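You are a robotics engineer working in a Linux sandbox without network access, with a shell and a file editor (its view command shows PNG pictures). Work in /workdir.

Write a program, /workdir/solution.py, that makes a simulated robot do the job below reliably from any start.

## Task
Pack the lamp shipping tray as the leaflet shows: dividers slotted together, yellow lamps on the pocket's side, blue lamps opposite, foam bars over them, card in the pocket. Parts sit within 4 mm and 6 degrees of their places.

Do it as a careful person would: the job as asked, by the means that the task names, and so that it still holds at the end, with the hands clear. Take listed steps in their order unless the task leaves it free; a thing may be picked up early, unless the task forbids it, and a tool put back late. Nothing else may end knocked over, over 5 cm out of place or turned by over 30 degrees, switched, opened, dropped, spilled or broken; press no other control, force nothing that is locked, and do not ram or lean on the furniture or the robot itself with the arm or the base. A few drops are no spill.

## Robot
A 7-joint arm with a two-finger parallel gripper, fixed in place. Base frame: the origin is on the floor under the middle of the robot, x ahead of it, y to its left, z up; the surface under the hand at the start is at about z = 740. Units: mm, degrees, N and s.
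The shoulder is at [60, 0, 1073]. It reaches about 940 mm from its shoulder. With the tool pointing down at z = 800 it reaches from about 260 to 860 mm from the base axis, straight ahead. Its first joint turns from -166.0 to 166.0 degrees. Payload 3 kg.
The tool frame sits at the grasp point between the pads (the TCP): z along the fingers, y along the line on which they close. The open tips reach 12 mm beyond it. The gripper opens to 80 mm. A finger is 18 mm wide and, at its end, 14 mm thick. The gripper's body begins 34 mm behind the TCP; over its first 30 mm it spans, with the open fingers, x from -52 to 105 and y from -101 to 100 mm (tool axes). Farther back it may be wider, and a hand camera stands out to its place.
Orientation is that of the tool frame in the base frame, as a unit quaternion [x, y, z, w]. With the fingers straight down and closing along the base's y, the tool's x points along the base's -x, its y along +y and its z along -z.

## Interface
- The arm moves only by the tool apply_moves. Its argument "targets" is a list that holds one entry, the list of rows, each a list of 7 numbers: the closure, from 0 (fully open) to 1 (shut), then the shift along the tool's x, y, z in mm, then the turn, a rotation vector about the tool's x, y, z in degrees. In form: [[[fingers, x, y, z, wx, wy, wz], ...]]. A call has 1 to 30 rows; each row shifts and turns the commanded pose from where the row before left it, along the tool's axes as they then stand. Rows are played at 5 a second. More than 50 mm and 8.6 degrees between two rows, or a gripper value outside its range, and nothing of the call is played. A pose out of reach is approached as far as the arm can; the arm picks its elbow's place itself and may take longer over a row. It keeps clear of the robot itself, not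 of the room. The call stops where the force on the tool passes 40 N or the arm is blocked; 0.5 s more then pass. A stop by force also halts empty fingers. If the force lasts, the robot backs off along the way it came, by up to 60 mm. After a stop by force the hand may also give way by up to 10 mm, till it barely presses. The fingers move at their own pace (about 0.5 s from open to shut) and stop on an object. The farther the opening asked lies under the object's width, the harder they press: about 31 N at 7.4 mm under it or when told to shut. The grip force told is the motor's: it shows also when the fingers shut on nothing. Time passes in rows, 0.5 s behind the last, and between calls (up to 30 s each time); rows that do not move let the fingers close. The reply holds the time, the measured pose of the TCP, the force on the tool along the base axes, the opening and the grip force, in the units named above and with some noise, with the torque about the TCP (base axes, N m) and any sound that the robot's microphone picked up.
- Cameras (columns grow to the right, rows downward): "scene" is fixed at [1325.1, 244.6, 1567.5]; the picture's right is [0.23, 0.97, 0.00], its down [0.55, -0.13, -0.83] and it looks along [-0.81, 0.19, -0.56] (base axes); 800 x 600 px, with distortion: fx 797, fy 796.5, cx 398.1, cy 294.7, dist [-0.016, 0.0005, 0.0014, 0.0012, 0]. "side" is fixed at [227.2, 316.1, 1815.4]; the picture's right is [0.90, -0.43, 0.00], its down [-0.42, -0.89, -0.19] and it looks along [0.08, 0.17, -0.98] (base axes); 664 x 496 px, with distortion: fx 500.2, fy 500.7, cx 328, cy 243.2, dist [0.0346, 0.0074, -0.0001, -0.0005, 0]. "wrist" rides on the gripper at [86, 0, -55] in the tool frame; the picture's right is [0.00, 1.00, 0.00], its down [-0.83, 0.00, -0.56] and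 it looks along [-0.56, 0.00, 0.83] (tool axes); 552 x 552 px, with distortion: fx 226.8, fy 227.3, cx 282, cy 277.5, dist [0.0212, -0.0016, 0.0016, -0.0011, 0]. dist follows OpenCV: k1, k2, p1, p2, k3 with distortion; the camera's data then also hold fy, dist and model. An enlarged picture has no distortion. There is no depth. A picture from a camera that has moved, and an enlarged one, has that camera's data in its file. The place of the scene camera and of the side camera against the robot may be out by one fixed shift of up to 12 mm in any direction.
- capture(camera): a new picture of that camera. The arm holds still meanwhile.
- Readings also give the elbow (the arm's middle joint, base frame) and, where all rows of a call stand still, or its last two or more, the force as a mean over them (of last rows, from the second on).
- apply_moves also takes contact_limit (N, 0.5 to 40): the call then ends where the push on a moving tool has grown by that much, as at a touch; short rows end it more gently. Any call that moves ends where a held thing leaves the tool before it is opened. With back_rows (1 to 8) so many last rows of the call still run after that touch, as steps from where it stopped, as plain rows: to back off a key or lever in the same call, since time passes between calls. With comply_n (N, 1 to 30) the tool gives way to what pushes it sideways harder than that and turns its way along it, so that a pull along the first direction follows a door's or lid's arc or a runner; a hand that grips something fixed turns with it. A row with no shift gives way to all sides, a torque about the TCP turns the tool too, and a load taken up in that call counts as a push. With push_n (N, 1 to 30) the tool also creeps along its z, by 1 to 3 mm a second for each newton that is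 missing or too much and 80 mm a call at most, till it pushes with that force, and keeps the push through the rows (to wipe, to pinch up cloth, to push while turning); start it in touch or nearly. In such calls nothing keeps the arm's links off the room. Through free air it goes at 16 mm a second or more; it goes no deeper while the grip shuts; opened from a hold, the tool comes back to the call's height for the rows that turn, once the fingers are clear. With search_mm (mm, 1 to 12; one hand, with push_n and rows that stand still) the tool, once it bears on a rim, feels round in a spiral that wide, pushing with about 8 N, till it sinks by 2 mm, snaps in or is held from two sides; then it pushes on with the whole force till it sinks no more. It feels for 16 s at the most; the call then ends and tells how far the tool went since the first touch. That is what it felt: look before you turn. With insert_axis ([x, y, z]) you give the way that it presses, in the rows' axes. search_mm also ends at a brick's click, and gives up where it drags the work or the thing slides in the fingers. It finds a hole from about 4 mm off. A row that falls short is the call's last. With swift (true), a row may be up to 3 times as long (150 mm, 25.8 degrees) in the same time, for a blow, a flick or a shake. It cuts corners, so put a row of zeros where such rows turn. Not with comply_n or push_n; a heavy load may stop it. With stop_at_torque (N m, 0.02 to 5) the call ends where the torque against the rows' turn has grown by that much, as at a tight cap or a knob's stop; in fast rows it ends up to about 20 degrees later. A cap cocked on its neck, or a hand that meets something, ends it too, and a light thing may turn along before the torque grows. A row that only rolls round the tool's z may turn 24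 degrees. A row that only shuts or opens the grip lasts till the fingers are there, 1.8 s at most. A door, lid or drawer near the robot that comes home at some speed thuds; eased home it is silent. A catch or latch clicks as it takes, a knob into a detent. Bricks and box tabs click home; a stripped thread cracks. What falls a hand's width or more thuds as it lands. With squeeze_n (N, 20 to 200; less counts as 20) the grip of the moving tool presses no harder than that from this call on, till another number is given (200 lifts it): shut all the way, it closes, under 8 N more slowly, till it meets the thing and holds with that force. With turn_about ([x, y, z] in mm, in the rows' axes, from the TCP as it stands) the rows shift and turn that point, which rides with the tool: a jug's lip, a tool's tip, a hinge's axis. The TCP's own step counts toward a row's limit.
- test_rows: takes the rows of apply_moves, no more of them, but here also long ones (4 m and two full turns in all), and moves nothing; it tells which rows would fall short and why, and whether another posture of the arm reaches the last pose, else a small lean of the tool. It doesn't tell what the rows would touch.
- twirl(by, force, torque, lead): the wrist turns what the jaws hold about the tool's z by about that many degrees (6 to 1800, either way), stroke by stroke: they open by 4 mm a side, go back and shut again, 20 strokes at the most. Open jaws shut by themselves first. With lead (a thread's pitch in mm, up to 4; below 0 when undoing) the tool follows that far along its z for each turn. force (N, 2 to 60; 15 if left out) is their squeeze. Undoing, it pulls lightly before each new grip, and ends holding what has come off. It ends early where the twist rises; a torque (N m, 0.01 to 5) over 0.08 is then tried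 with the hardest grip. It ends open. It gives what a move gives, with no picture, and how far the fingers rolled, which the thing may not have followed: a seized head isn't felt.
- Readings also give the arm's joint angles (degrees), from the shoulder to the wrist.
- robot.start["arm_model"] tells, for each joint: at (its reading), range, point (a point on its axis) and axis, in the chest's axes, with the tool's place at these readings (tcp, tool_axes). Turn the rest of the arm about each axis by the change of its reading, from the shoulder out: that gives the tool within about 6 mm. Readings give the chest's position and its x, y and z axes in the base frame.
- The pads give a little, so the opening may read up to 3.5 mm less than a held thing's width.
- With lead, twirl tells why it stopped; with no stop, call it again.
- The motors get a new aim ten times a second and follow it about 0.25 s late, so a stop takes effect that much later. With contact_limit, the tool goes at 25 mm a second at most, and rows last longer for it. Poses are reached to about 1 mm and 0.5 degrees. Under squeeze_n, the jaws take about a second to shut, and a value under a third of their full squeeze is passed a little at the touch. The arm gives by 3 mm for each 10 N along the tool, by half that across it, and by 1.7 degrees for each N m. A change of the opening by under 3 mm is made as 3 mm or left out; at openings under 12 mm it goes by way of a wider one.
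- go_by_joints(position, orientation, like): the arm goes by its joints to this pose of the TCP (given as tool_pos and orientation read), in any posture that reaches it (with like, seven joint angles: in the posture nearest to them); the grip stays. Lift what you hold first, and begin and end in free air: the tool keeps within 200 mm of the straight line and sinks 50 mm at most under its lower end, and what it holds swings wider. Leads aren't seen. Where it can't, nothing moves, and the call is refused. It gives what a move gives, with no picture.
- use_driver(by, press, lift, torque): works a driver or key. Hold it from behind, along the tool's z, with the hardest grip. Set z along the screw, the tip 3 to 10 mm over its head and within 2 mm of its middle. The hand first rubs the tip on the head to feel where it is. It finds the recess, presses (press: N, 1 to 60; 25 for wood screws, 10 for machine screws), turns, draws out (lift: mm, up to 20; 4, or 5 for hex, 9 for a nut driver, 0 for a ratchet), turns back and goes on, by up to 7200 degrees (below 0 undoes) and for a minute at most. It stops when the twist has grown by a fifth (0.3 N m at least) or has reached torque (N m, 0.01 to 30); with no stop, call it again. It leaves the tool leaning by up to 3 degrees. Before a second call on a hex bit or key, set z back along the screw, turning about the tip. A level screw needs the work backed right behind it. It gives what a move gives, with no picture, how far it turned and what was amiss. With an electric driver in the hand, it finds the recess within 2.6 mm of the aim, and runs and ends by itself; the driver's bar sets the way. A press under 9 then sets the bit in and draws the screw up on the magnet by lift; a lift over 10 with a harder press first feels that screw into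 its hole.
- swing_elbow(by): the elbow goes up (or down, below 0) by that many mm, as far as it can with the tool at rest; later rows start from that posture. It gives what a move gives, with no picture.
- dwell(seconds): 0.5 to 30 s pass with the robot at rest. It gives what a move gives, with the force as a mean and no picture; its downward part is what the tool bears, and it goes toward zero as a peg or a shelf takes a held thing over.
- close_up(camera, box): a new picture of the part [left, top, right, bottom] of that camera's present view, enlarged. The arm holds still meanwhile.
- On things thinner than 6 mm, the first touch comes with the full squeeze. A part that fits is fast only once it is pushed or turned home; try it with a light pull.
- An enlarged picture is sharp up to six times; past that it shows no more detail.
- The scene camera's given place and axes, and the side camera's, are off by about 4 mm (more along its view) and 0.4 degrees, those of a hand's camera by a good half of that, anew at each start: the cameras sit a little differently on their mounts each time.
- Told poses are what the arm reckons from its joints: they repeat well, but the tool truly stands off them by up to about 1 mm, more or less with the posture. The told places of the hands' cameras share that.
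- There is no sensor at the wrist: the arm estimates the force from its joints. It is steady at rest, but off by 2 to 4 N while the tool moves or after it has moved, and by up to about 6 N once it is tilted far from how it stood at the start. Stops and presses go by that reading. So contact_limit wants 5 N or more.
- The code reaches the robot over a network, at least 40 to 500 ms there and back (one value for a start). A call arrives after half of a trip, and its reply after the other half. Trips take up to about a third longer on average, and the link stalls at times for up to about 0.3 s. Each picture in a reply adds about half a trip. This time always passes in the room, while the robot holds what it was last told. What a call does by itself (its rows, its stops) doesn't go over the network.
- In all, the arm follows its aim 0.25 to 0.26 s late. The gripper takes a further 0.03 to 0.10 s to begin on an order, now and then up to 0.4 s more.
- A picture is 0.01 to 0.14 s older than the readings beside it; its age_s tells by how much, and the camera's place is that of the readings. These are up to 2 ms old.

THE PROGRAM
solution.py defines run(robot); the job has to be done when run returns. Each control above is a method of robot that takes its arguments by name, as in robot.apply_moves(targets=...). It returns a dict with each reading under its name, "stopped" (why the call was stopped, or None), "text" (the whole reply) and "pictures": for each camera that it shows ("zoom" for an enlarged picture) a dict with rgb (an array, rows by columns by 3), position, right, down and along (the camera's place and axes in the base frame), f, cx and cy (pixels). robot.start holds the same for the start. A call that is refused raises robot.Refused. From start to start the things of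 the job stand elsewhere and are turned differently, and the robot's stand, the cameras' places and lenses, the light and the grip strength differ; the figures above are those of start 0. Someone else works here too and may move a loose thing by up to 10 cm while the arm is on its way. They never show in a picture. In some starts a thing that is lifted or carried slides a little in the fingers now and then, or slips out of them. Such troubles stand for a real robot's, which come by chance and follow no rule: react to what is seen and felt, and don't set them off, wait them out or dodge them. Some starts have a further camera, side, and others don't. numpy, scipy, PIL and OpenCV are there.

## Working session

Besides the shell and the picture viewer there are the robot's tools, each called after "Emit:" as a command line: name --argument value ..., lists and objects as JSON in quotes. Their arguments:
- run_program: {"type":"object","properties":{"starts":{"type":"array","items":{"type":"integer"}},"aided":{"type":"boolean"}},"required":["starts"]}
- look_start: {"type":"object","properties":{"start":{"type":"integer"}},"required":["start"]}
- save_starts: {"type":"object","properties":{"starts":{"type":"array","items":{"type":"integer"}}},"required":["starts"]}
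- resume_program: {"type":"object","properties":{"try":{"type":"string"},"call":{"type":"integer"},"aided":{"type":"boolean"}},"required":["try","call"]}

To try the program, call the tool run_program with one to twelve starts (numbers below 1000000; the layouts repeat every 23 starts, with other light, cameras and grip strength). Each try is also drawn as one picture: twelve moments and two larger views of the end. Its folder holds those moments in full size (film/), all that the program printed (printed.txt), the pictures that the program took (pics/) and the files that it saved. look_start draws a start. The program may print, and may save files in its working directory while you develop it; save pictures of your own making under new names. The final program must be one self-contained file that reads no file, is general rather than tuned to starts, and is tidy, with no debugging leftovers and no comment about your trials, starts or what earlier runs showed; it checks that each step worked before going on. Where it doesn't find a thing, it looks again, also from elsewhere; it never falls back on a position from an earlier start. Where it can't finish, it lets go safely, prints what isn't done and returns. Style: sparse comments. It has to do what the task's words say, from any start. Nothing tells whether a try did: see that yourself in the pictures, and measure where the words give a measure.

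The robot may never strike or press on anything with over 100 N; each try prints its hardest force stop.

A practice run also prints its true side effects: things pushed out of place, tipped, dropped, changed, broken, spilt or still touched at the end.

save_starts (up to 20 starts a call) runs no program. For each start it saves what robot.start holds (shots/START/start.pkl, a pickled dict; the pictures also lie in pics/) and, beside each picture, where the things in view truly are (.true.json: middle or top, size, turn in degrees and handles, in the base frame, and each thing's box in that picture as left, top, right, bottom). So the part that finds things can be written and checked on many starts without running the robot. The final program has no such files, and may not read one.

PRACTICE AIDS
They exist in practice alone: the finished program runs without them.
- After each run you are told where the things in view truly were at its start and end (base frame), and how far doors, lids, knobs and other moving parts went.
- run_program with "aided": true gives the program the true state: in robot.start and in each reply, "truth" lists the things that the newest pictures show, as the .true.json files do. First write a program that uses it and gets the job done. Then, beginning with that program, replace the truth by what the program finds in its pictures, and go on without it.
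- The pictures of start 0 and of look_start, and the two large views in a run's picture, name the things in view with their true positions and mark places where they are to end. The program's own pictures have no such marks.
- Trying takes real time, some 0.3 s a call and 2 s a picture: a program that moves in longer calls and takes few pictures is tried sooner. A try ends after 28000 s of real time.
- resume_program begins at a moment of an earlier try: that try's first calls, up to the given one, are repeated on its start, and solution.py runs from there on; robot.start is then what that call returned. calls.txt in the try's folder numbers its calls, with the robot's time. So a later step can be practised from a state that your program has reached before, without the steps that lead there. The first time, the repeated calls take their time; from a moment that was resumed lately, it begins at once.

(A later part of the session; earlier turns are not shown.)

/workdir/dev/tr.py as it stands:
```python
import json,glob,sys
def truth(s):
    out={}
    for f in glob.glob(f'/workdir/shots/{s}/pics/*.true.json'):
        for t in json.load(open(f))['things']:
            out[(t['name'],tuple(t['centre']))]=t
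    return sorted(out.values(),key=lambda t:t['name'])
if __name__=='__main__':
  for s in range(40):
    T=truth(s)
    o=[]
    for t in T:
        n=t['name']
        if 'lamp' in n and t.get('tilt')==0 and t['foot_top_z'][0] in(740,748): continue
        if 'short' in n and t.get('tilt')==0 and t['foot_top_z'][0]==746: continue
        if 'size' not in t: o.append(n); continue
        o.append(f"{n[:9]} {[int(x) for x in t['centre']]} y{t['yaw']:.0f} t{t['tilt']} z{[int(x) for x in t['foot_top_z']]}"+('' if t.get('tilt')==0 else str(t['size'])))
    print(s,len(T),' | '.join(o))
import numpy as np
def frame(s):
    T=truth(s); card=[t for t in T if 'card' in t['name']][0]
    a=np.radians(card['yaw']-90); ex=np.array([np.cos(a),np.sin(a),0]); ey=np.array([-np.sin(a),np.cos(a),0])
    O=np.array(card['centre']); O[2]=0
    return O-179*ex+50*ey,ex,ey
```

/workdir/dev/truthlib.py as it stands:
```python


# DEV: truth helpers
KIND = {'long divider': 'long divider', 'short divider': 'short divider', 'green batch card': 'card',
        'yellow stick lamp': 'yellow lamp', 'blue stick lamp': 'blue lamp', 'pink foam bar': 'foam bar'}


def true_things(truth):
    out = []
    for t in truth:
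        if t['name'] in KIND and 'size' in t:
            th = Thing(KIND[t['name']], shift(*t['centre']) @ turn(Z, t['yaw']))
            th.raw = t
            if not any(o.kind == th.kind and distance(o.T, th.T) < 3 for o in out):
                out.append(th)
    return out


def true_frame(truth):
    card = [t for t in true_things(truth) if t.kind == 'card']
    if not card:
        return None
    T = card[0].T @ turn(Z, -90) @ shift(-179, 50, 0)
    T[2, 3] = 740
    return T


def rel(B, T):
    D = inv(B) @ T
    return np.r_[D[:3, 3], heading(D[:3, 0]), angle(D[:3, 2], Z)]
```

```bash
cd /workdir && cat src/f_find.py; cat dev/mc.py; cat dev/off.py; cat dev/drop.py; cat dev/mkdrop.sh
```

```text
# ---------------------------------------------------------------- finding things

def grid_poses(frame, points, turns):
    """Every one of the turns at every one of the points, both given in the frame."""
    poses = np.tile(turns, (len(points), 1, 1))
    poses[:, :3, 3] += np.repeat(points, len(turns), axis=0)
    return frame @ poses


def yaws(step, full=180):
    return np.array([turn(Z, a) for a in np.arange(0, full, step)])


def coloured(views, colour, frame, points, share=.55):
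    """The points that have the colour in most of the views that show them."""
    seen, hits = 0, 0
    for view in views:
        v, u, inside = view.locate(view.project(put(frame, points)))
        seen, hits = seen + inside, hits + inside * view.colours[v, u, COLOURS.index(colour)]
    return points[(hits > share * seen) & (seen >= min(2, len(views)))]


def ranking(score, poses):
    scores = [score(poses[k:k + 1000]) for k in range(0, len(poses), 1000)]
    return np.argsort(-np.concatenate([[], *scores]))


def best_guesses(kind, views, poses, count, apart=12., slack=2.5):
    """The poses that look most like the thing, no two of them much alike."""
    shape = SHAPES[kind]

    def score(part):
        outline = edge_score([shape.sketch] * len(views), views, part, slack)
        return outline + .6 * colour_score(shape, views, part)

    poses = poses[ranking(score, poses)]
    kept = []
    while len(poses) and len(kept) < count:
        kept.append(poses[0])
        x, _, z = np.einsum('nij,ij->jn', poses[:, :3, :3], poses[0][:3, :3])
        alike = z > .95 if kind in LAMPS else np.minimum(abs(x), abs(z)) > .95
        poses = poses[~alike | (np.linalg.norm(poses[:, :3, 3] - poses[0][:3, 3], axis=1) > apart)]
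    return kept


def on_bench(s, degrees):
    return (s, s, 0, 0, 0, degrees)


def find_fixture(kind, views, frame, points, turns, step, count=4):
    fits = [fit(kind, views, T, on_bench(step, 3), slacks=(6, 3, 1.5))
            for T in best_guesses(kind, views, grid_poses(frame, points, turns), count, 3 * step, .6 * step)]
    return max(fits, key=lambda f: f.score, default=None)


def find_tray(view, top):
    """The tray in one far picture, with its -y side towards the robot."""
    points = lattice(np.arange(-600, 1000, 10), np.arange(-950, 950, 10), [top])
    points = points[abs(np.linalg.norm(points[:, :2] - SHOULDER[:2], axis=1) - 600) < 280]
    view.camera.learn_grey([view], points)
    wood = coloured([view], 'wood', np.eye(4), points + RIM * Z)
    points = points[cKDTree(wood[:, :2]).query(points[:, :2])[0] < 80] if len(wood) else points[:0]
    found = find_fixture('tray', [view], np.eye(4), points, yaws(9), 10, 8)
    if found and found.T[:3, 1] @ (found.T[:3, 3] - SHOULDER) < 0:
        found.T = found.T @ turn(Z, 180)
    return found


BENCH_AREA = ((-660, 600), (-290, 280))


def area_points(step, heights=(0,)):
    return lattice(*[np.arange(*limits, step) for limits in BENCH_AREA], heights)


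def frames_along(x, rolls):
    """Turns whose x lies along the direction, rolled about it by each angle from z up."""
    y = unit(np.cross(Z, x) + 1e-6 * Y)
    return np.array([pose(R=np.transpose([x, y, np.cross(x, y)])) @ turn(X, a) for a in rolls])


def resting_guesses(kind, views, bench):
    """Poses in which the part stands or lies level where its colour is seen."""
    colour, (length, thick, height) = SHAPES[kind].colour, SIZE[kind]

    def spread(z, step, turns, at=0, share=.45):
        return grid_poses(bench.T, coloured(views, colour, bench.T, area_points(step, [z + at]), share) - at * Z, turns)

    if kind in LAMPS:
        holes = grid_poses(bench.rack, np.insert(RACK_HOLES, 2, 8 + height / 2, axis=1), np.eye(4)[None])
        cells = [place for row in LAMPS for place in bench.places(row)]
        return np.concatenate([holes, cells, spread(height / 2, 5, np.eye(4)[None], -18, .2)])
    if kind == 'foam bar':
        on_lamps = [place @ shift(x) for place in bench.places(kind) for x in GROOVES]
        return np.concatenate([on_lamps, spread(height / 2, 6, yaws(4), 6)])
    slots = grid_poses(bench.stand, lattice(STAND_SLOTS, span(-15, 15, 5), [6 + height / 2]), turn(Z, 90)[None])
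    slots = np.concatenate([slots, bench.places(kind)])
    if colour == 'grey':
        return slots
    flat = yaws(3, 360) @ turn(X, 90) @ shift(z=-16 * (kind == 'card'))
    return np.concatenate([slots, spread(height / 2, 5, yaws(3)), spread(thick + 1, 6, flat)])


def tumbled_lamps(kind, views, frame):
    seeds = coloured(views, SHAPES[kind].colour, frame, area_points(7, np.arange(10, 130, 9)), .4)
    axes = [turn(Z, a) @ turn(Y, tilt) @ shift(z=8) for tilt in (1, 22, 45, 68, 90, 112, 135, 160)
            for a in np.arange(0, 360, 22 / np.sin(np.radians(tilt)))]
    return grid_poses(frame, seeds, np.array(axes))


def straight_edges(views, frame):
    """Straight edges above the bench that several views agree on, as pairs of end points."""
    found = []
    for (a, A), (b, B) in itertools.permutations([(view, view.segments()) for view in views], 2):
        normals, along = unit(np.cross(B[:, 0], B[:, 1])), B[:, 1] - B[:, 0]
        slope = np.einsum('iek,jk->ije', A, normals)
        ends = a.eye + A[:, None] * ((normals @ (b.eye - a.eye))[:, None] / (slope + 1e-9))[..., None]
        place = np.einsum('ijek,jk->ije', unit(ends - b.eye) - B[:, :1], along / np.sum(along ** 2, axis=1)[:, None])
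        shared = np.minimum(place.max(axis=2), 1) - np.maximum(place.min(axis=2), 0)
        found.append(ends[(shared > .6 * np.ptp(place, axis=2)) & (abs(slope).min(axis=2) > .06)])
    ends = np.concatenate(found)
    q, length = put(inv(frame), ends), np.linalg.norm(ends[:, 1] - ends[:, 0], axis=1)
    low, high = np.transpose([*BENCH_AREA, (-4, 150)])
    ends = ends[((q > low) & (q < high)).all(axis=(1, 2)) & (length > 32) & (length < 235)]
    poses = np.tile(np.eye(4), (len(ends), 1, 1))
    poses[:, :3, 3], poses[:, :3, 0] = ends[:, 0], (ends[:, 1] - ends[:, 0]) / 50
    ruler = np.array(line((0, 0, 0), (50, 0, 0), step=5))
    kept = np.zeros((0, 2, 3))
    for pair in ends[ranking(lambda part: edge_score([ruler] * len(views), views, part, 1.), poses)[:3000]]:
        if len(kept) < 300 and all(abs(kept - p).max(axis=(1, 2)).min(initial=99) > 6 for p in (pair, pair[::-1])):
            kept = np.concatenate([kept, [pair]])
    return kept


def tumbled_boards(kind, edges):
    """Poses in which one of the part's long edges lies on one of these."""
    length, thick, height = SIZE[kind]
    poses = [np.zeros((0, 4, 4))]
    for a, b in edges:
        for long, wide, rest in ((length, height, np.eye(4)), (height, length, turn(Y, 90)))[:1 + (kind == 'card')]:
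            spare = long - np.linalg.norm(b - a)
            if -8 < spare < .7 * long:
                middles = (a + b) / 2 + span(-spare / 2, spare / 2, 8)[:, None] * unit(b - a)
                offset = shift(0, thick / 2 if kind == 'foam bar' else 0, -wide / 2) @ rest
                poses.append(grid_poses(np.eye(4), middles, frames_along(unit(b - a), range(0, 360, 10)) @ offset))
    return np.concatenate(poses)


def levelled(kind, T, bench):
    """The pose near T in which the part rests level on whatever is under it, or None."""
    if kind in LAMPS:
        T = shift(*T[:3, 3]) @ turn(Z, heading(T[:3, 2])) @ turn(Y, angle(T[:3, 2], Z))
    k = np.argmax(abs(T[2, :3]))
    up = T[:3, k] * np.sign(T[2, k])
    holders = [(bench.tray, np.add(TRAY_OUTER, 6), PLACES[kind][0][2] - SIZE[kind][2] / 2),
               (bench.rack, RACK_HALF, 8 if k == 2 and kind in LAMPS else 34), (bench.stand, STAND_HALF, 6)]
    floor = next((z for F, half, z in holders if all(abs(put(inv(F), T[:3, 3])[:2]) < half)), 0)
    sink = T[2, 3] - SIZE[kind][k] / 2 - bench.top - floor
    if angle(up, Z) > 6 or abs(sink) > (9 if kind in LAMPS else 6.5):
        return None
    return raised(swung(T, up, Z), -sink)


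def best_views(kind, views, T, count=4):
    """The views that show a part near T from closest by and least hidden."""
    def worth(view):
        shown = view.locate(view.project(put(T, corners(SIZE[kind]))))[2].mean()
        if kind in LAMPS:
            shown *= np.clip(colour_score(SHAPES[kind], [view], T[None])[0], .05, .5)
        return -shown / np.linalg.norm(view.eye - T[:3, 3])
    return sorted(views, key=worth)[:count]


def refine(kind, views, T, bench, doubt=3.):
    """Fits a part near T: as resting level, unless some other pose is clearly better."""
    def level_fit(T):
        T = levelled(kind, T, bench)
        return None if T is None else fit(kind, views, T, on_bench(doubt, 2 * (kind not in LAMPS or T[2, 2] < .5)))

    best = level_fit(T)
    if not best or best.edges < .42 or (kind in PLATES and best.T[2, 2] < .5):
        free = fit(kind, views, best.T if best else T, (doubt, doubt, doubt) + (7 if kind in LAMPS else 4,) * 3)
        best = best or level_fit(free.T)
        free.score -= .1 if kind in LAMPS or abs(free.T[2, 1]) < .8 else .04
        if not best or free.score > best.score:
            best = free
    if kind not in LAMPS and best.T[2, 2] < .95:
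        flipped = judge(kind, views, best.T @ turn(X, 180))
        if (flipped.T[2, 2] > 0 if kind == 'foam bar' else flipped.edges + .5 * flipped.colour > best.edges + .5 * best.colour):
            best.T = flipped.T
    return best


def claimed(kind, T, bench, but=None):
    """Whether a known part of the same shape takes up this pose."""
    half = np.add(SIZE[kind], 4) / 2
    return any((abs(put(inv(T) @ t.T, .6 * SKINS[kind])) < half).all(axis=1).mean() > .25
               for t in bench.things if t is not but and SIZE[t.kind] == SIZE[kind])


def candidates(kind, views, bench, guesses):
    """The guesses that hold up in a fit, best first, each with the views that it was fitted in."""
    fits, solids = [], cKDTree(np.vstack(bench.solids()))

    def borne(T):
        points = put(T, SKINS[kind])
        return -7 < points[:, 2].min() - bench.top < 12 or (T[2, 3] > bench.top + 10 and solids.query(points)[0].min() < 15)

    for T in guesses:
        near = best_views(kind, views, T)
        f = refine(kind, near, T, bench)
        dbg('      ', kind, rel(bench.T, f.T).round(), 'e%.2f c%.2f' % (f.edges, f.colour))  #D
        if f.edges > .3 and f.colour > .2 and borne(f.T):
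            fits.append((f, near))
    return sorted(fits, key=lambda pair: -pair[0].score)


def find_front(views, frame):
    """The y of the bench's front edge."""
    edge = np.array(line((-400, 0, 0), (400, 0, 0), step=10))
    ys = np.arange(-420, -180, .5)
    return ys[np.argmax(edge_score([edge] * len(views), views, np.array([frame @ shift(y=y) for y in ys]), .5))]


def map_clutter(views, bench):
    """Points that unknown things may take up: those through which no view sees the bare bench."""
    heights = np.arange(0, 121, 8)
    points = area_points(6, heights)
    bare, other, solids = 0, 0, bench.solids() + bench.sheets
    for view in views:
        light = blur(view.logs(.07)[..., 1], 1.)
        plain = ((view.colours[..., COLOURS.index('grey')] > .5) & (light > -.6) & (light < .3)
                 & (blur(np.linalg.norm(view.thin_edges, axis=2), 1.5) < .06))
        known = grown(np.any([view.outline(solid) for solid in solids], axis=0), 7)
        v, u, seen = view.locate(view.project(put(bench.T, points)))
        bare, other = bare + (seen & (plain & ~known)[v, u]), other + (seen & ~(plain | known)[v, u])
    taken = ((bare == 0) & (other > 1) & (points[:, 1] > bench.front + 6))
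    taken = np.cumprod(taken.reshape(len(np.arange(*BENCH_AREA[0], 6)), -1, len(heights)), axis=2) > 0
    taken[..., 1:] = binary_opening(taken[..., 1:], np.ones((3, 3, 1)))
    points = put(bench.T, points[taken.ravel()] * [1, 1, .6] + 4 * Z)
    return points[cKDTree(np.vstack(solids)[:, :2]).query(points[:, :2])[0] > 9]
# Monte Carlo of fallen lamps
from off import *
import glob,os
def states():
    seen={}
    for f in sorted(glob.glob('/workdir/runs/*/state012.pkl'),reverse=True):
        run=os.path.basename(os.path.dirname(f)); lay=int(run.split('start')[1])%23
        seen.setdefault(lay,run)
    return seen
def simulate(j,th,log):
    b=j.bench
    for step in range(8):
        others=[t for t in b.loose(th.kind) if t is not th]
        try:
            real=b.loose
            keep=[th]
            # only this lamp is asked for
            p=choose_one(j,th)
        except Trouble as e:
            return False
        log.append(('F' if p.final else 'S' if p.hold.slides else 'C' if p.thing is not th else 'R')+'%.0f'%p.cost)
        if p.final: return True
        p.thing.T=p.target
    return False
def choose_one(j,th):
    b=j.bench; cls=b.loose; first=[True]
    def loose(kind):
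        if kind==th.kind and len(first)<3: first.append(1); return [th]
        return cls(kind)
    b.loose=loose
    try: return j.choose(th.kind)
    finally: del b.loose
def make(run,rng):
    j=restore(run); b=j.bench
    for kind in DIVIDERS:
        for t,P in zip([t for t in b.things if t.kind==kind],b.places(kind)): t.T=P
    order=[]
    for kind in LAMPS:
        ts=sorted([t for t in b.things if t.kind==kind],key=lambda t:distance(t.T,shift(*SHOULDER))); order+=list(zip(ts,b.places(kind)))
    k=rng.integers(len(order))
    for t,P in order[:k]: t.T=P
    th=order[k][0]; src=put(inv(b.T),th.T[:3,3]); obst=b.obstacles(th); obst=obst[obst[:,2]>b.top+6]
    for _ in range(300):
        a=rng.uniform(0,360); p=src[:2]+50*put(turn(Z,a),X)[:2]+rng.normal(0,25,2)-unit(src[:2])*rng.uniform(0,50)
        onrack=all(abs(put(inv(b.rack),put(b.T,(*p,0)))[:2])<np.array(RACK_HALF)-5)
        T=b.T@shift(*p,50.5 if onrack else 16)@turn(Z,a)@turn(Y,90)
        if p[1]>b.front+20 and gap(obst,T,own_box(th.kind)[None]*.95)>0 and not all(abs(p)<np.add(TRAY_OUTER,10)) and not (p[1]>150 and abs(p[0]-20)<200):
            th.T=T; return j,th,src
    return None
if __name__=='__main__':
    S=states(); part=int(sys.argv[1]); seeds=eval(sys.argv[2])
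    for seed in seeds[part::2]:
        rng=np.random.default_rng(seed); lay=seed%23; m=make(S[lay],rng)
        if not m: continue
        j,th,src=m; at=rel(j.bench.T,th.T).round(); hd=heading(put(inv(j.bench.T)@th.T,Z)-put(inv(j.bench.T)@th.T,0*Z)); log=[]; t=time.time(); d=np.linalg.norm((th.T[:3,3]-SHOULDER)[:2])
        ok=simulate(j,th,log)
        print(seed,'OK' if ok else 'FAIL',at[:3],'head %.0f'%hd,'dist %.0f'%d,' '.join(log),'%.0fs'%(time.time()-t),flush=True)
# offline job on a recorded run
from lib import *
import resource
class Fake: pass
def restore(run,state='state012.pkl'):
    d=pickle.load(open(f'/workdir/runs/{run}/{state}','rb'))
    b=Bench(d['T']); b.tray,b.stand,b.rack,b.fixtures,b.clutter,b.front=[d[k] for k in('tray','stand','rack','fixtures','clutter','front')]
    b.sheets=d.get('sheets',[]); b.things=[Thing(k,T) for k,T in d['things']]
    j=Job.__new__(Job); j.bench=b; j.camera=Camera(); j.camera.mount=d['mount']; j.camera.grey=d['grey']; j.arm=Fake(); j.arm.T=d['tool']; j.held=None; j.lookouts={}; j.aside=0
    j.first_views=[view(f,j.camera) for f in pics(run,'wide')[:7]]
    return j
def report(j):
    for t in j.bench.things: dbg('  stock',t.kind,rel(j.bench.T,t.T).round())
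def mem(): return resource.getrusage(0).ru_maxrss//1000
import lib; lib.report=report
def case(run,n):
    """job and the seven wide views that end before picture n, with the state of that moment"""
    j=restore(run,'state%03d.pkl'%n)
    vs=[view(pics(run,'%03d_wide'%k)[0],j.camera) for k in range(n-7,n)]
    tr=true_things(sum([v.d['truth'] for v in vs],[]))
    return j,vs,tr


# DEV: drops parts on purpose
DROP_KINDS = __KINDS__
DROP_ROWS = __ROWS__
ONLY = __ONLY__
_travel, _undone, _stock = Job.travel, Job.undone, Job.take_stock
DROPS = dict(n=0, rng=None, last=None)
TRIES_PER_PART = 6


def travel(self, goal, load=None):
    if DROPS['rng'] is None:
        DROPS['rng'] = np.random.default_rng(int(self.robot.start['pictures']['scene']['rgb'].sum()))
    key = load and (load[0], len(self.bench.vacant(load[0])))
    if load and load[0] in DROP_KINDS and key != DROPS['last']:
        DROPS['last'] = key
        if len(DROP_ROWS) == 4:
            goal = goal.copy()
            goal[:3, 3] = put(self.bench.T, (DROPS['rng'].uniform(*DROP_ROWS[:2]), DROPS['rng'].uniform(*DROP_ROWS[2:]), 190))
            _travel(self, goal, load)
            poses, k = [goal, goal], 0
        else:
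            poses = Room(self.bench).route(self.arm.T, goal, self.arm.width, load)
            k = min(int(DROPS['rng'].integers(*DROP_ROWS)), len(poses) - 2)
        poses = poses[:k + 2]
        steps = [inv(A) @ B for A, B in zip([self.arm.T] + poses, poses)]
        wide = 1 - (self.held.hold.width + 5) / 80
        rows = [[self.arm.closure if i < k else wide, *map(float, S[:3, 3]), *map(float, rotvec(S[:3, :3]))] for i, S in enumerate(steps)]
        self.arm.read(self.robot.apply_moves(targets=[rows[:30]]))
        self.arm.closure, self.held = wide, None
        DROPS['n'] += 1
        print('DROP', load[0], 'row', k, 'at', rel(self.bench.T, self.arm.T)[:3].round())
        raise Trouble('dropped')
    _travel(self, goal, load)


def stock(self, views):
    for t in true_things(SPY.seen):
        if t.raw['tilt'] > 4:
            print('  TRUE', t.kind, rel(self.bench.T, t.T)[:4].round(), t.raw['tilt'])
    _stock(self, views)


Job.travel, Job.take_stock = travel, stock
Job.undone = lambda self: [k for k in _undone(self) if k in ONLY]
cd /workdir; sed "s/__KINDS__/$1/; s/__ROWS__/$2/; s/__ONLY__/${3:-$1}/" dev/drop.py > /tmp/drop.py; sh dev/mk.sh dev /tmp/drop.py
```

```bash
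cd /workdir && for d in runs/01[5-9]* runs/02[0-5]*; do n=$(grep -c "Looking again" $d/printed.txt 2>/dev/null); echo "$d $n $(grep -h 'Looking again' $d/printed.txt | cut -c15-110 | sort | uniq -c | tr '\n' ';' | cut -c1-260) | $(grep -h -E 'The tray is packed|Not packed' $d/printed.txt | cut -c1-60)"; done
```

```text
runs/015_start18 7       1  dropped [call 140 p26 t230 real 147 cpu 40 358MB];      1  dropped [call 207 p39 t340 real 232 cpu 71 428MB];      1  dropped [call 276 p52 t449 real 309 cpu 98 491MB];      1  dropped [call 322 p61 t531 real 761 cpu 349 559MB];      1  dropped [call  | 
runs/015_start19 8       1  dropped [call 136 p26 t206 real 134 cpu 39 338MB];      1  dropped [call 206 p39 t302 real 199 cpu 62 419MB];      1  dropped [call 275 p52 t397 real 266 cpu 82 529MB];      1  dropped [call 343 p65 t521 real 486 cpu 184 541MB];      1  dropped [call  | 
runs/015_start20 8       1  dropped [call 136 p26 t220 real 141 cpu 38 341MB];      1  dropped [call 206 p39 t324 real 206 cpu 60 421MB];      1  dropped [call 273 p52 t420 real 267 cpu 76 486MB];      1  dropped [call 344 p65 t539 real 357 cpu 108 498MB];      1  dropped [call  | 
runs/015_start8 6       1  dropped [call 132 p26 t236 real 148 cpu 44 336MB];      1  dropped [call 198 p39 t350 real 230 cpu 75 460MB];      1  dropped [call 267 p52 t468 real 305 cpu 102 524MB];      1  dropped [call 312 p61 t552 real 701 cpu 313 565MB];      1  no blue lamp  | 
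runs/016_start21 0  | 
runs/016_start22 9       9  no foam bar within reach; | Not packed: 1 x foam bar, 1 x card
runs/016_start7 0  | The tray is packed.
runs/016_start8 0  | The tray is packed.
runs/017_start0 0  | Not packed: 1 x long divider, 3 x short divider, 4 x blue la
runs/018_start10 0  | The tray is packed.
runs/018_start14 1       1  stopped in row 5: the held thing left the tool; the commanded pose is now the measured one; | The tray is packed.
runs/018_start21 0  | The tray is packed.
runs/018_start22 0  | The tray is packed.
runs/019_start23 1       1  dropped; | The tray is packed.
runs/019_start25 1       1  dropped; | The tray is packed.
runs/019_start27 6       1  dropped;      5  no card within reach; | Not packed: 1 x card
runs/019_start38 1       1  dropped; | The tray is packed.
runs/020_start23 6       1  dropped;      5  no card within reach; | Not packed: 1 x card
runs/020_start25 1       1  dropped; | Not packed: 1 x card
runs/020_start27 3       1  dropped;      1  no card within reach;      1  the card is not where it was put; | Not packed: 1 x card
runs/020_start38 3       1  dropped;      1  no free way;      1  the card does not slide; | The tray is packed.
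runs/021_start23 1       1  dropped; | The tray is packed.
runs/021_start25 1       1  dropped; | The tray is packed.
runs/021_start27 2       1  dropped;      1  no free way; | The tray is packed.
runs/022_start47 2       1  no free way;      1  stopped in row 20: the held thing left the tool; the commanded pose is now the measured one; | The tray is packed.
runs/022_start49 9       9  no long divider within reach; | Not packed: 1 x long divider, 3 x short divider, 4 x blue la
runs/022_start51 0  | The tray is packed.
runs/022_start55 0  | The tray is packed.
runs/023_start49 0  | The tray is packed.
runs/023_start59 0  | The tray is packed.
runs/023_start61 0  | The tray is packed.
runs/023_start62 0  | The tray is packed.
runs/024_start63 1       1  something is in the way at the foam bar; | The tray is packed.
runs/024_start64 0  | The tray is packed.
runs/024_start65 9       7  no short divider within reach;      1  the short divider does not go in;      1  the short divider is not where it was; | Not packed: 2 x short divider, 4 x blue lamp, 4 x yellow lam
runs/024_start66 0  | The tray is packed.
runs/025_start23 2       1  the divider is not down;      1  the short divider does not go in; | The tray is packed.
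runs/025_start25 2       2  the divider is not down; | The tray is packed.
runs/025_start27 0  | The tray is packed.
runs/025_start38 2       1  the divider is not down;      1  the short divider does not go in; | The tray is packed.
```

```bash
cd /workdir && cat src/d_cam.py src/e_fit.py
```

```text
# ---------------------------------------------------------------- pictures

# Hue, its tolerance, and the least and most strength of colour, all against the bench's grey.
HUES = {'wood': (-51, 14, .2, 1.), 'yellow': (-79, 13, .4, 9), 'pink': (12, 30, .16, 9),
        'blue': (138, 24, .3, 9), 'green': (-141, 30, .2, 9)}
COLOURS = (*HUES, 'white', 'grey', 'dark')


def ramp(x, zero, one):
    return np.clip((x - zero) / (one - zero), 0, 1)


def blur(image, sigma):
    return cv2.GaussianBlur(image, (0, 0), sigma)


def grown(mask, size):
    return cv2.dilate(mask.astype(np.uint8), np.ones((size, size))) > 0


class Camera:
    """What is learnt of a camera: the correction to its told pose and the bench's colour in it."""

    def __init__(self):
        self.mount, self.grey = np.zeros(6), np.full(3, 100.)

    def learn_grey(self, views, points):
        pixels = np.vstack([view.rgb[v[seen], u[seen]] for view in views
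                            for v, u, seen in [view.locate(view.project(points))]])
        if len(pixels) > 50:
            pixels = pixels[np.argsort(pixels[:, 1])]
            self.grey = np.median(pixels[len(pixels) // 2:int(.85 * len(pixels))], axis=0) + 1.


class View:
    def __init__(self, picture, camera, tool=None, width=80.):
        self.rgb, self.camera = picture['rgb'], camera
        u, _, vt = np.linalg.svd(np.transpose([picture[k] for k in ('right', 'down', 'along')]))
        self.told = pose(picture['position'], u @ vt)
        self.f = np.array([picture['f'], picture.get('fy', picture['f'])])
        self.centre = np.array([picture['cx'], picture['cy']])
        self.dist = [float(k) for k in picture.get('dist', ())]
        self.size = np.array(self.rgb.shape[1::-1])
        self.open = np.ones(self.rgb.shape[:2], np.uint8)
        if tool is not None:
            for box in hand_boxes(width)[5:] + [[-1.], [1.]]:
                self.open[self.outline(put(tool, lattice(*box.T)))] = 0
            body = lattice([23], span(-100, 100, 20), (-60, -33))
            self.open[self.outline(put(tool, body))] = 0

    @property
    def T(self):
        return self.told @ shift(*self.camera.mount[:3]) @ turn(self.camera.mount[3:])

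    @property
    def eye(self):
        return self.T[:3, 3]

    def pixels(self, q):
        """Pixels of points given in the camera's frame."""
        depth = np.maximum(q[..., 2], 1e-3)
        x, y = np.clip(q[..., 0] / depth, -2.5, 2.5), np.clip(q[..., 1] / depth, -2.5, 2.5)
        if self.dist:
            k1, k2, p1, p2, _ = self.dist
            r = x * x + y * y
            g = 1 + r * (k1 + r * k2)
            x, y = (x * g + 2 * p1 * x * y + p2 * (r + 2 * x * x),
                    y * g + 2 * p2 * x * y + p1 * (r + 2 * y * y))
        return np.stack([x, y], axis=-1) * self.f.astype(q.dtype) + self.centre.astype(q.dtype)

    def project(self, points):
        return self.pixels(put(inv(self.T), points))

    def locate(self, uv):
        """Rows and columns of the pixels, and which of them show the room."""
        u, v = np.moveaxis(np.clip(uv + .5, 0, self.size - 1).astype(np.int32), -1, 0)
        inside = (u > 2) & (v > 2) & (u < self.size[0] - 3) & (v < self.size[1] - 3)
        return v, u, inside & (self.open[v, u] > 0)

    def outline(self, points):
        mask = np.zeros_like(self.open)
        cv2.fillConvexPoly(mask, cv2.convexHull(np.round(self.project(points)).astype(np.int32)), 1)
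        return mask > 0

    def logs(self, floor):
        return np.log((self.rgb / self.camera.grey + floor).astype(np.float32) / (1 + floor))

    def colours(self):
        red, light, blue = np.moveaxis(blur(self.logs(.07), .9), -1, 0)
        hue, strength = np.degrees(np.arctan2(blue - light, red - light)), np.hypot(red - light, blue - light)
        maps = [ramp(abs(wrap(hue - h)), 1.3 * spread, .7 * spread) * ramp(strength, .7 * least, 1.2 * least)
                * ramp(strength, 1.2 * most, .9 * most) for h, spread, least, most in HUES.values()]
        plain = ramp(strength, .24, .14)
        maps += [plain * ramp(light, 0, .3), plain * ramp(light, -1.9, -1.3),
                 ramp(strength, .45, .3) * ramp(light, -.35, -.65)]
        return np.stack(maps, axis=-1, dtype=np.float16)

    def edges(self, sigma):
        """Twice the direction of the edges near each pixel, as a vector of length 1 on a clear one."""
        return self.blurred_edges(1.3 ** round(np.log(max(sigma, .9)) / np.log(1.3)))

    def blurred_edges(self, sigma):
        return blur(self.thin_edges, sigma) * np.float32(2.5 * sigma)

    def thin_edges(self):
        smooth = blur(self.logs(.14), float(np.clip(self.f[0] / 400, .7, 1.6)))
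        mean = smooth.mean(axis=2, keepdims=True)
        smooth = np.concatenate([mean, .9 * (smooth - mean)], axis=2)
        gx, gy = (cv2.Sobel(smooth, -1, *order, scale=1 / 8) for order in ((1, 0), (0, 1)))
        double = np.stack([(gx * gx - gy * gy).sum(axis=2), 2 * (gx * gy).sum(axis=2)], axis=-1)
        strength = np.sqrt(np.linalg.norm(double, axis=2))
        across = np.arctan2(double[..., 1], double[..., 0]) / 2
        v, u = np.indices(strength.shape, np.float32)
        sides = [cv2.remap(strength, u + s * np.cos(across), v + s * np.sin(across), cv2.INTER_LINEAR)
                 for s in (-1, 1)]
        bend = np.maximum(2 * strength - sides[0] - sides[1], 1e-6)
        crest = np.maximum(0, 1 - abs(sides[1] - sides[0]) / (2 * bend))
        floor = max(.004, 1.5 * np.median(strength))
        weight = crest * ramp(strength, floor, 3.5 * floor) * cv2.erode(self.open, np.ones((3, 3)))
        return (unit(double) * weight[..., None]).astype(np.float32)

    def segments(self):
        """The rays to both ends of each long straight edge."""
        logs = self.logs(.14)
        layers = (logs.mean(axis=2), logs[..., 0] - logs[..., 2], logs[..., 0] - logs[..., 1])
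        found = [cv2.createLineSegmentDetector(quant=1.5).detect(np.clip(140 + 110 * layer, 0, 255).astype(np.uint8))[0]
                 for layer in layers]
        uv = np.concatenate([np.reshape([] if ends is None else ends, (-1, 2, 2)) for ends in found])
        v, u, _ = self.locate(np.linspace(uv[:, 0], uv[:, 1], 9))
        support = np.linalg.norm(self.edges(1)[v, u], axis=2).mean(axis=0)
        uv = uv[(np.linalg.norm(uv[:, 1] - uv[:, 0], axis=1) > 16) & (support > .25)]
        rays = np.concatenate([(uv - self.centre) / self.f, np.ones((len(uv), 2, 1))], axis=2)
        for _ in range(3):
            rays[..., :2] += (uv - self.pixels(rays)) / self.f
        return unit(rays) @ self.T[:3, :3].T

    def without(self, known):
        """A copy that lacks the colours of known things, given as pairs of colour and points."""
        rest = copy.copy(self)
        rest.colours = self.colours.copy()
        for colour, points in known:
            rest.colours[grown(self.outline(points), 3), COLOURS.index(colour)] = 0
        return rest

    def since(self, earlier):
        """A copy with only those colours and edges that an earlier picture from the same place lacks."""
        now, old = (blur(view.logs(.14), 1.) for view in (self, earlier))
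        around = np.ones((3, 3))
        change = np.maximum(now - cv2.dilate(old, around), cv2.erode(old, around) - now).max(axis=2)
        changed = binary_opening(change > .05, around)
        news = copy.copy(self)
        news.colours = self.colours * grown(changed, 3)[..., None]
        news.thin_edges = self.thin_edges * grown(changed, 9)[..., None]
        return news


class HandCamera(Camera):
    def __init__(self, arm):
        super().__init__()
        self.arm = arm
        self.full = View(arm.robot.start['pictures']['wrist'], self)
        self.on_tool = inv(arm.T) @ self.full.told

    def tool_pose(self, eye, azimuth, lean):
        """The tool's pose that puts the camera at eye."""
        T = fingers_down(azimuth, lean)
        return moved(T, eye - (T @ self.on_tool)[:3, 3])

    def take(self, points=None):
        """A picture, enlarged to the points if any are given."""
        side = size = self.full.size[0]
        if points is not None:
            uv = np.clip(self.full.pixels(put(inv(self.arm.T @ self.on_tool), points)), 0, side)
            size = int(np.clip(np.ptp(uv, axis=0).max() + 16, side / 3, side))
        if size > .85 * side:
            picture = self.arm.robot.capture(camera='wrist')['pictures']['wrist']
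        else:
            left, top = np.clip((uv.min(axis=0) + uv.max(axis=0) - size) / 2, 0, side - size).astype(int)
            box = [int(left), int(top), int(left) + size, int(top) + size]
            picture = self.arm.robot.close_up(camera='wrist', box=box)['pictures']['zoom']
        return View(picture, self, self.arm.T, self.arm.width)


# ---------------------------------------------------------------- what things look like

def line(a, b, normals=(Z, Z), step=8., weight=1.):
    """Samples of an edge: point, direction, the normals of its two faces, and weight."""
    a, b = np.array(a, float), np.array(b, float)
    n = max(1, round(np.linalg.norm(b - a) / step))
    return [np.r_[a + (b - a) * (k + .5) / n, unit(b - a), *normals, weight] for k in range(n)]


def loop(points, normal=Z, **options):
    return [row for a, b in zip(points, np.roll(points, -1, axis=0))
            for row in line(a, b, (normal, normal), **options)]


def rectangle(x, y, z, half_x, half_y):
    return np.array([(x + i * half_x, y + j * half_y, z) for i, j in ((-1, -1), (1, -1), (1, 1), (-1, 1))])


def prism(outline, axis, depth, step=8., across=1.):
    """The edges of a flat shape, given anticlockwise about the axis, and of its thickness."""
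    outline = np.array(outline, float)
    ends = np.roll(outline, -1, axis=0)
    outward = unit(np.cross(ends - outline, axis))
    rows, half = [], axis * depth / 2
    for k, (a, b) in enumerate(zip(outline, ends)):
        for side in (-1, 1):
            rows += line(a + side * half, b + side * half, (outward[k], side * axis), step)
        rows += line(a - half, a + half, (outward[k - 1], outward[k]), step, across)
    return rows


def patch(points, normal, colour, weight):
    """Surface points that should show a colour, or with a weight below 0 should not."""
    points = np.reshape(points, (-1, 3))
    normals = np.broadcast_to(normal, points.shape)
    return [np.r_[p, n, COLOURS.index(colour), weight / len(points)] for p, n in zip(points, normals)]


def rim_points(x, y, z, half_x, half_y, step=20.):
    return np.array(loop(rectangle(x, y, z, half_x, half_y), step=step))[:, :3]


class Shape:
    def __init__(self, colour, lines, patches, sketch=()):
        self.colour, self.lines, self.patches = colour, np.array(lines), np.array(patches)
        self.sketch = np.array(sketch)

    def lines_seen(self, eye):
        rays = unit(eye - self.lines[:, :3])
        facing = np.maximum(*(np.sum(rays * self.lines[:, k:k + 3], axis=1) for k in (6, 9)))
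        return self.lines[facing > .03]


class LampShape(Shape):
    PROFILE = np.array([(-55, 12), (-32, 12), (-29.5, 13.6), (-15, 15.9), (46, 16),
                        (50.5, 15.2), (53.5, 13.7), (56, 10.8), (57, 7)])
    BAND = (-29.5, 18)

    def __init__(self, colour, other):
        def surface(*heights):
            return np.vstack([ring(np.interp(z, *self.PROFILE.T), z, 8) for z in heights])

        band, cap, screw = surface(-24, -15, -6, 3, 12), surface(24, 34, 45), surface(-50, -41)
        rings = [row for z in self.BAND for a, b in itertools.pairwise(
                     np.resize(ring(np.interp(z, *self.PROFILE.T), z, 20), (21, 3)))
                 for row in line(a, b, [unit((a + b) * [1, 1, 0])] * 2)]
        parts = ((band, colour, 1), (band, other, -.8), (cap, colour, -.6), (screw, colour, -.25))
        patches = [row for points, name, weight in parts for row in patch(points, unit(points * [1, 1, 0]), name, weight)]
        super().__init__(colour, rings, patches + patch(surface(54), unit(surface(54) - 42 * Z), 'white', .2))

    def lines_seen(self, eye):
        """The rings of the coloured band, and the outline as it is seen from the eye."""
        z = np.r_[span(-54, 42, 6), 46, 49, 51.5, 53.5, 55, 56, 56.7]
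        r, slope = np.interp(z, *self.PROFILE.T), np.gradient(np.interp(z, *self.PROFILE.T), z)
        cos = (r + slope * (eye[2] - z)) / max(np.hypot(*eye[:2]), 1e-3)
        rows = []
        for side in (-1, 1):
            a = np.arctan2(eye[1], eye[0]) + side * np.arccos(np.clip(cos, -1, 1))
            points = np.stack([r * np.cos(a), r * np.sin(a), z], axis=1)
            points = points[:np.count_nonzero(abs(cos) < 1) + 1] if abs(cos[0]) < 1 else points[:0]
            rows += [row for p, q in itertools.pairwise(points) for row in line(p, q, step=6)]
        return np.vstack([super().lines_seen(eye), *rows])


def plate_shape(kind, colour):
    length, thick, height = SIZE[kind]
    x, z = length / 2, height / 2
    slots = {'long divider': GROOVES, 'short divider': (0,), 'card': ()}[kind]
    notch = [(5.2, 0), (2.75, -5), (2.75, -26), (-2.75, -26), (-2.75, -5), (-5.2, 0)]
    notches = [(s + dx, z + dz) for s in slots[::-1] for dx, dz in notch]
    cut = 0 if kind == 'card' else 3
    outline = [(x, z - cut), (x - cut, z), *notches, (cut - x, z), (-x, z - cut),
               (-x, cut - z), (cut - x, -z), (x - cut, -z), (x, cut - z)]
    outline = np.array(list(dict.fromkeys(outline))) * (-1 if kind == 'short divider' else 1)
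    columns = [c for c in span(8 - x, x - 8, 18) if all(abs(c - s) > 6 for s in slots)]
    areas = [(lattice(columns, [0], span(3 if kind == 'card' else 8 - z, z - 8, 17)), 1),
             (rim_points(0, 0, 0, x + 6, z + 6)[:, [0, 2, 1]], -.2 if colour == 'grey' else -.7)]
    if kind == 'card':
        areas.append((lattice(columns, [0], (-12, -26)), -.5))  # its white label
    patches = [row for side in (-1, 1) for points, weight in areas
               for row in patch(points + side * thick / 2 * Y, side * Y, colour, weight)]
    patches += patch(lattice(columns, [0], [z]), Z, colour, .15)
    return Shape(colour, prism(np.insert(outline, 1, 0, axis=1), -Y, thick, across=3), patches,
                 loop(rectangle(0, 0, 0, x, z)[:, [0, 2, 1]], step=12))


def bar_shape():
    lines = prism(rectangle(0, 0, 0, 106, 23.5), Z, 18)
    patches = []
    for side in (-1, 1):
        for x in CELLS:
            lines += loop(rectangle(x, 0, 9 * side, 20, 20), side * Z, step=10, weight=.6)
        solid = np.vstack([rim_points(0, 0, 9 * side, 103, 21), lattice(GROOVES, (-10, 0, 10), [9 * side])])
        patches += (patch(solid, side * Z, 'pink', 1) + patch(lattice(CELLS, [0], [0]), side * Z, 'pink', -.3)
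                    + patch(rim_points(0, 0, 0, 116, 34), side * Z, 'pink', -.6)
                    + patch(lattice(np.outer((1, -1), span(118, 158, 10)).ravel(), (-21.5, 21.5), [9 * side]),
                            side * Z, 'pink', -.6)
                    + patch(lattice(span(-100, 100, 25), [23.5 * side], [0]), side * Y, 'pink', .3))
    return Shape('pink', lines, patches, loop(rectangle(0, 0, 0, 106, 23.5), step=16))


def tray_shape():
    (ox, oy), (ix, iy) = TRAY_OUTER, TRAY_INNER
    lines = []
    for side in (-1, 1):
        lines += line((-ox, side * oy, RIM), (ox, side * oy, RIM), (Z, side * Y), 6)
        lines += line((side * ox, -oy, RIM), (side * ox, oy, RIM), (Z, side * X), 6)
        for x in CELLS:
            lines += line((x - 19, side * iy, RIM), (x + 19, side * iy, RIM), (Z, -side * Y), 6)
        for y in (-35, 35):
            lines += line((side * ix, y - 26, RIM), (side * ix, y + 26, RIM), (Z, -side * X), 6)
    walls = [row for side in (-1, 1)
             for row in patch(lattice(span(-105, 105, 35), [side * oy], (30, 55)), side * Y, 'wood', .3)
             + patch(lattice([side * ox], span(-60, 60, 30), (30, 55)), side * X, 'wood', .2)]
    return Shape('wood', lines,
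                 walls + patch(rim_points(0, 0, RIM, ox - 5, oy - 5, 30), Z, 'wood', 1)
                 + patch(lattice((-54, 0, 54), (-12, 0, 12), [45]), Z, 'dark', .7)
                 + patch(lattice((-54, 0, 54), (-12, 0, 12), [45]), Z, 'wood', -.5)
                 + patch(rim_points(0, 0, 0, ox + 25, oy + 30, 40), Z, 'wood', -.4),
                 loop(rectangle(0, 0, RIM, ox - 5, oy - 5), step=25))


def pocket_shape():
    return Shape('grey', line((-91, -83, 62.5), (-19, -83, 62.5), step=3)
                 + line((-91, -85, 62), (-19, -85, 62), step=3),
                 patch(lattice(span(-85, -25, 10), [-82.5], (35, 45, 55)), -Y, 'grey', 1))


def slab_shape(half_x, half_y, z, colour, holes=()):
    lines = loop(rectangle(0, 0, z, half_x, half_y))
    for x, y in holes:
        lines += loop(rectangle(x, y, z - 3, 14, 14), step=12)
    return Shape(colour, lines, patch(rim_points(0, 0, z, half_x - 8, half_y - 8), Z, colour, 1)
                 + patch(rim_points(0, 0, 0, half_x + 14, half_y + 14), Z, colour, -.8),
                 loop(rectangle(0, 0, z, half_x, half_y), step=20))


LEAFLET_LEAN = turn(X, 60)
RACK_HOLES = lattice((-33, 33), (-93, -31, 31, 93))
STAND_SLOTS = (-66, -33, 0, 33, 66)


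def leaflet_shape():
    def leaning(points):
        return put(LEAFLET_LEAN, points)

    normal = LEAFLET_LEAN[:3, 2]
    outline = loop(leaning(rectangle(0, 148.5, 0, 210, 148.5)), normal, step=20)
    return Shape('white', outline,
                 patch(leaning(rim_points(0, 148.5, 0, 202, 140, 30)), normal, 'white', 1)
                 + patch(leaning(rim_points(0, 148.5, 0, 224, 162, 30)), normal, 'white', -1), outline)


SHAPES = {'long divider': plate_shape('long divider', 'wood'), 'card': plate_shape('card', 'green'),
          'short divider': plate_shape('short divider', 'grey'), 'foam bar': bar_shape(),
          'blue lamp': LampShape('blue', 'yellow'), 'yellow lamp': LampShape('yellow', 'blue'),
          'tray': tray_shape(), 'pocket': pocket_shape(), 'leaflet': leaflet_shape(),
          'stand': slab_shape(*STAND_HALF, 6, 'wood'), 'rack': slab_shape(*RACK_HALF, 34, 'dark', RACK_HOLES)}


# ---------------------------------------------------------------- fitting shapes to pictures

RANDOM = np.random.default_rng(0)


def in_camera(view, poses, vectors, points=True):
    C = (inv(view.T) @ poses).astype(np.float32)
    turned = vectors.astype(np.float32) @ C[:, :3, :3].transpose(0, 2, 1)
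    return turned + C[:, None, :3, 3] if points else turned


def colour_score(shape, views, poses):
    """About 1 where the shape's colours are seen as they should be."""
    P = shape.patches
    colour, weight = P[:, 6].astype(int), P[:, 7].astype(np.float32)
    total, most = 0, .25
    for view in views:
        q, normals = in_camera(view, poses, P[:, :3]), in_camera(view, poses, P[:, 3:6], False)
        v, u, seen = view.locate(view.pixels(q))
        counts = seen * ramp(-np.einsum('ijk,ijk->ij', normals, unit(q)), .02, .3)
        total = total + (counts * view.colours[v, u, colour]) @ weight
        most = most + counts @ np.maximum(weight, 0)
    return total / most


def edge_score(lines, views, poses, slack):
    """The share of the lines, one set for each view, that have an edge within slack mm."""
    total, most = 0, 3.
    for L, view in zip(lines, views):
        if not len(L):
            continue
        q = in_camera(view, poses, L[:, :3])
        uv = view.pixels(q)
        along = view.pixels(q + in_camera(view, poses, L[:, 3:6], False)) - uv
        scale = view.f[0] / np.maximum(q[..., 2], 30)
        length = np.maximum(np.linalg.norm(along, axis=-1), 1e-6)
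        dx, dy = along[..., 0] / length, along[..., 1] / length
        found = cv2.remap(view.edges(slack * np.median(scale)), uv, None, cv2.INTER_LINEAR)
        support = np.maximum(found[..., 0] * (dy * dy - dx * dx) - 2 * found[..., 1] * dx * dy, 0)
        counts = view.locate(uv)[2] * np.minimum(1, 1.5 * length / scale) * L[:, 12]
        total, most = total + (1.3 * np.tanh(support) * counts).sum(axis=1), most + counts.sum(axis=1)
    return total / most


def moves(steps):
    """Poses from rows of shift and rotation vector."""
    T = np.tile(np.eye(4), (len(steps), 1, 1))
    T[:, :3, :3], T[:, :3, 3] = Rotation.from_rotvec(steps[:, 3:], degrees=True).as_matrix(), steps[:, :3]
    return T


def climb(score, start, spread, rounds):
    """Maximises a score of rows of numbers by drawing ever closer round the best ones."""
    free = np.flatnonzero(spread)
    best, mean, cover = start, start[free], np.diag(np.square(spread[free]))
    for _ in range(rounds):
        rows = np.tile(best, (40 + 25 * len(free), 1))
        rows[1:, free] = RANDOM.multivariate_normal(mean, cover, len(rows) - 1)
        elite = rows[np.argsort(-score(rows))[:6 + 2 * len(free)]]
        best, mean = elite[0], elite[:len(elite) // 2, free].mean(axis=0)
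        cover = .8 * np.atleast_2d(np.cov(elite[:, free].T)) + .12 * cover
    return best


class Fit:
    def __init__(self, T, colour, edges):
        self.T, self.colour, self.edges = T, colour, edges
        self.score = edges + .5 * colour


def judge(kind, views, T, slack=.4):
    shape = SHAPES[kind]
    lines = [shape.lines_seen(put(inv(T), view.eye)) for view in views]
    return Fit(T, float(colour_score(shape, views, T[None])[0]),
               float(np.ravel(edge_score(lines, views, T[None], slack))[0]))


def fit(kind, views, T, spread, frame=None, slacks=(2.5, 1., .3), doubt=.002):
    """Fits a shape near T. Spread: how far it may shift along and turn about the frame's axes."""
    shape, spread = SHAPES[kind], np.array(spread, float)
    frame = shift(*T[:3, 3]) if frame is None else frame
    row, rest = np.zeros(6), inv(frame) @ T
    for k, slack in enumerate(slacks):
        now = frame @ moves(row[None])[0] @ rest
        lines = [shape.lines_seen(put(inv(now), view.eye)) for view in views]

        def score(rows):
            poses = frame @ moves(rows) @ rest
            value = edge_score(lines, views, poses, slack) - doubt * np.sum((rows / (spread + 1e-9)) ** 2, axis=1)
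            return value + .6 * colour_score(shape, views, poses) if k < len(slacks) - 1 else value

        row = climb(score, row, spread * (1 if k == 0 else min(1, 1.2 * slacks[k - 1] / spread[:3].max())),
                    3 + np.count_nonzero(spread))
    return judge(kind, views, frame @ moves(row[None])[0] @ rest)


def rim_hits(view, T, reach):
    """The tray's rim points that the view shows, their pixels, and the way across the edge per mm."""
    L = SHAPES['tray'].lines
    offsets = np.linspace(-reach, reach, 41)
    uv = view.project(put(T, L[:, None, :3] + offsets[:, None] * L[:, None, 9:12]))
    warmth = blur((view.rgb / view.camera.grey @ [1, 0, -1]).astype(np.float32), 1.)
    fall = -np.gradient(cv2.remap(warmth, uv.astype(np.float32), None, cv2.INTER_CUBIC), axis=1)
    weights = np.maximum(fall - .6 * fall.max(axis=1, keepdims=True), 1e-9)
    hits = np.einsum('ij,ijk->ik', weights, uv) / weights.sum(axis=1)[:, None]
    across = unit(view.project(put(T, L[:, :3] + L[:, 3:6])) - uv[:, 20]) @ [[0, 1], [-1, 0]]
    across /= view.f[0] / np.linalg.norm(put(T, L[:, :3]) - view.eye, axis=1)[:, None]
    good = view.locate(uv)[2].all(axis=1) & (np.maximum(fall, 0).sum(axis=1) > .08)
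    return L[good, :3], hits[good], across[good]


def calibrate(views, T):
    """Fits the tray's frame together with the hand camera's mount; also gives the misfit in mm."""
    camera = views[0].camera
    row = np.r_[np.zeros(3), camera.mount]

    def tray(row):
        return T @ shift(*row[:2]) @ turn(Z, row[2])

    def misfit(row):
        camera.mount = row[3:]
        return np.concatenate([np.sum((view.project(put(tray(row), points)) - hits) * across, axis=1)
                               for view, (points, hits, across) in zip(views, found)])

    for reach in (8, 5, 3.5, 3):
        found = [rim_hits(view, tray(row), reach) for view in views]
        row = least_squares(lambda row: np.r_[misfit(row), row[3:] * np.repeat([.5, 4], 3)],
                            row, loss='cauchy', f_scale=.15 * reach).x
    return tray(row), float(np.median(abs(misfit(row))))
```

```bash
cd /workdir/dev && cat lib.py | head -60; cat /tmp/o0 /tmp/o1 2>/dev/null | sort -n
```

```text
import sys,glob,pickle,time,os
sys.path.insert(0,'/workdir/dev')
for f in sorted(glob.glob('/workdir/src/*.py'))+['/workdir/dev/truthlib.py']:
    exec(compile(open(f).read(),f,'exec'))
from util import load,show
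from tr import truth,frame
np.set_printoptions(suppress=True,linewidth=200,precision=2)
def toolof(d): return pose(d['tool_pos'],Rotation.from_quat(d['orientation']).as_matrix())
def view(f,cam):
    d=load(f); v=View(d,cam,toolof(d),d['grip']) if d['rgb'].shape[1]==552 else View(d,cam); v.d=d; v.name=f; return v
def pics(run,pat): return sorted(glob.glob(f'/workdir/runs/{run}/p*{pat}*.pkl'))
def trueT(s):
    O,ex,ey=frame(s); return pose([O[0],O[1],740],np.array([ex,ey,Z]).T)
def rough_cam(run):
    cam=Camera(); s=int(run.split('start')[1]); B=trueT(s)
    if os.path.exists(f'/workdir/runs/{run}/cal.npy'): cam.mount[:]=np.load(f'/workdir/runs/{run}/cal.npy')[4:10]
    cam.learn_grey([view(f,cam) for f in pics(run,'wide')[:6]],put(B,lattice(span(-400,400,10),span(-260,140,10),[0]))); return cam
def calT(run): c=np.load(f'/workdir/runs/{run}/cal.npy'); return shift(c[0],c[1],c[2]-70)@turn(Z,c[3])
PAL=np.array([(150,90,30),(255,230,0),(255,90,170),(0,80,255),(0,200,0),(155,155,155),(90,110,110),(0,0,0)],float)
def paint(v): return (np.clip(v.colours@PAL,0,255)*np.where(v.open,1,.3)[...,None]).astype(np.uint8)
def edgeim(v,s=1):
    e=v.edges(s); m=np.clip(np.linalg.norm(e,axis=2),0,1); h=(np.arctan2(e[...,1],e[...,0])%(2*np.pi))/(2*np.pi)*179
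    return cv2.cvtColor(np.stack([h,np.full_like(h,200),m*255],-1).astype(np.uint8),cv2.COLOR_HSV2RGB)
def overlay(v,items,sc=1.):
    im=cv2.resize(np.clip(255*(v.rgb/255.)**.7,0,255).astype(np.uint8),None,fx=sc,fy=sc,interpolation=cv2.INTER_CUBIC)
    for kind,T in items:
        L=SHAPES[kind].lines_seen(put(inv(T),v.eye))
        if not len(L): continue
        a=v.project(put(T,L[:,:3]-.8*L[:,3:6])); b=v.project(put(T,L[:,:3]+.8*L[:,3:6]))
        for p,q in zip(a,b): cv2.line(im,tuple((((p+.5)*sc-.5)*16).astype(int)),tuple((((q+.5)*sc-.5)*16).astype(int)),(255,0,0) if 'lamp' not in kind else (255,0,255),1,cv2.LINE_AA,4)
    return im
def tthings(v): return true_things(v.d['truth'])
def rel(B,T):
    D=inv(B)@T; return np.r_[D[:3,3],heading(D[:3,0]),angle(D[:3,2],Z)]
def dbg(*a):
    if os.environ.get('DBG'): print(*a)
0 FAIL [-184.  109.   16.] head 12 dist 733 C48 S35 54s
1 FAIL [-238.  253.   16.] head 152 dist 870 C48 67s
2 OK [-342. -211.   16.] head 107 dist 591 R88 F40 35s
3 FAIL [-244.  145.   16.] head 156 dist 868 C84 35s
4 OK [-366.  -57.   16.] head 136 dist 706 R114 F39 53s
5 OK [-188.    6.   50.] head -69 dist 661 R215 F40 44s
6 OK [-293.  200.   16.] head 124 dist 820 R219 F118 58s
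7 FAIL [-190.   43.   50.] head -37 dist 800  10s
8 OK [-262. -118.   50.] head -5 dist 590 F125 53s
9 OK [-357.   10.   16.] head 103 dist 762 R115 F40 19s
10 FAIL [-69. 131.  16.] head 134 dist 814  3s
11 OK [-365. -153.   16.] head 180 dist 682 R127 F39 34s
12 OK [-148. -235.   16.] head -51 dist 437 R128 F40 67s
13 OK [-250.  146.   16.] head -52 dist 773 R109 F39 25s
14 OK [-398. -127.   16.] head 130 dist 684 R118 F39 47s
15 OK [-207.   43.   50.] head -66 dist 660 R128 F41 29s
16 OK [-254. -229.   16.] head 8 dist 445 R137 F40 78s
17 OK [-284. -159.   50.] head 85 dist 591 R89 F39 56s
18 OK [-263.   29.   50.] head -102 dist 781 F132 26s
19 OK [-134. -252.   16.] head -101 dist 452 F97 5s
20 FAIL [-228.  157.   16.] head 166 dist 888  1s
21 OK [-410.  -73.   16.] head -142 dist 689 F131 31s
22 OK [-196.   15.   50.] head 72 dist 646 R206 F41 27s
23 OK [-394. -184.   16.] head 169 dist 456 F120 68s
25 OK [-296. -241.   16.] head -132 dist 537 F91 4s
27 OK [-163. -242.   16.] head -76 dist 455 R133 F39 57s
29 OK [-392.  145.   16.] head -178 dist 775 R222 F38 11s
31 FAIL [  -7. -142.   16.] head -174 dist 540 C57 26s
33 FAIL [-301.   86.   16.] head -155 dist 829  2s
```

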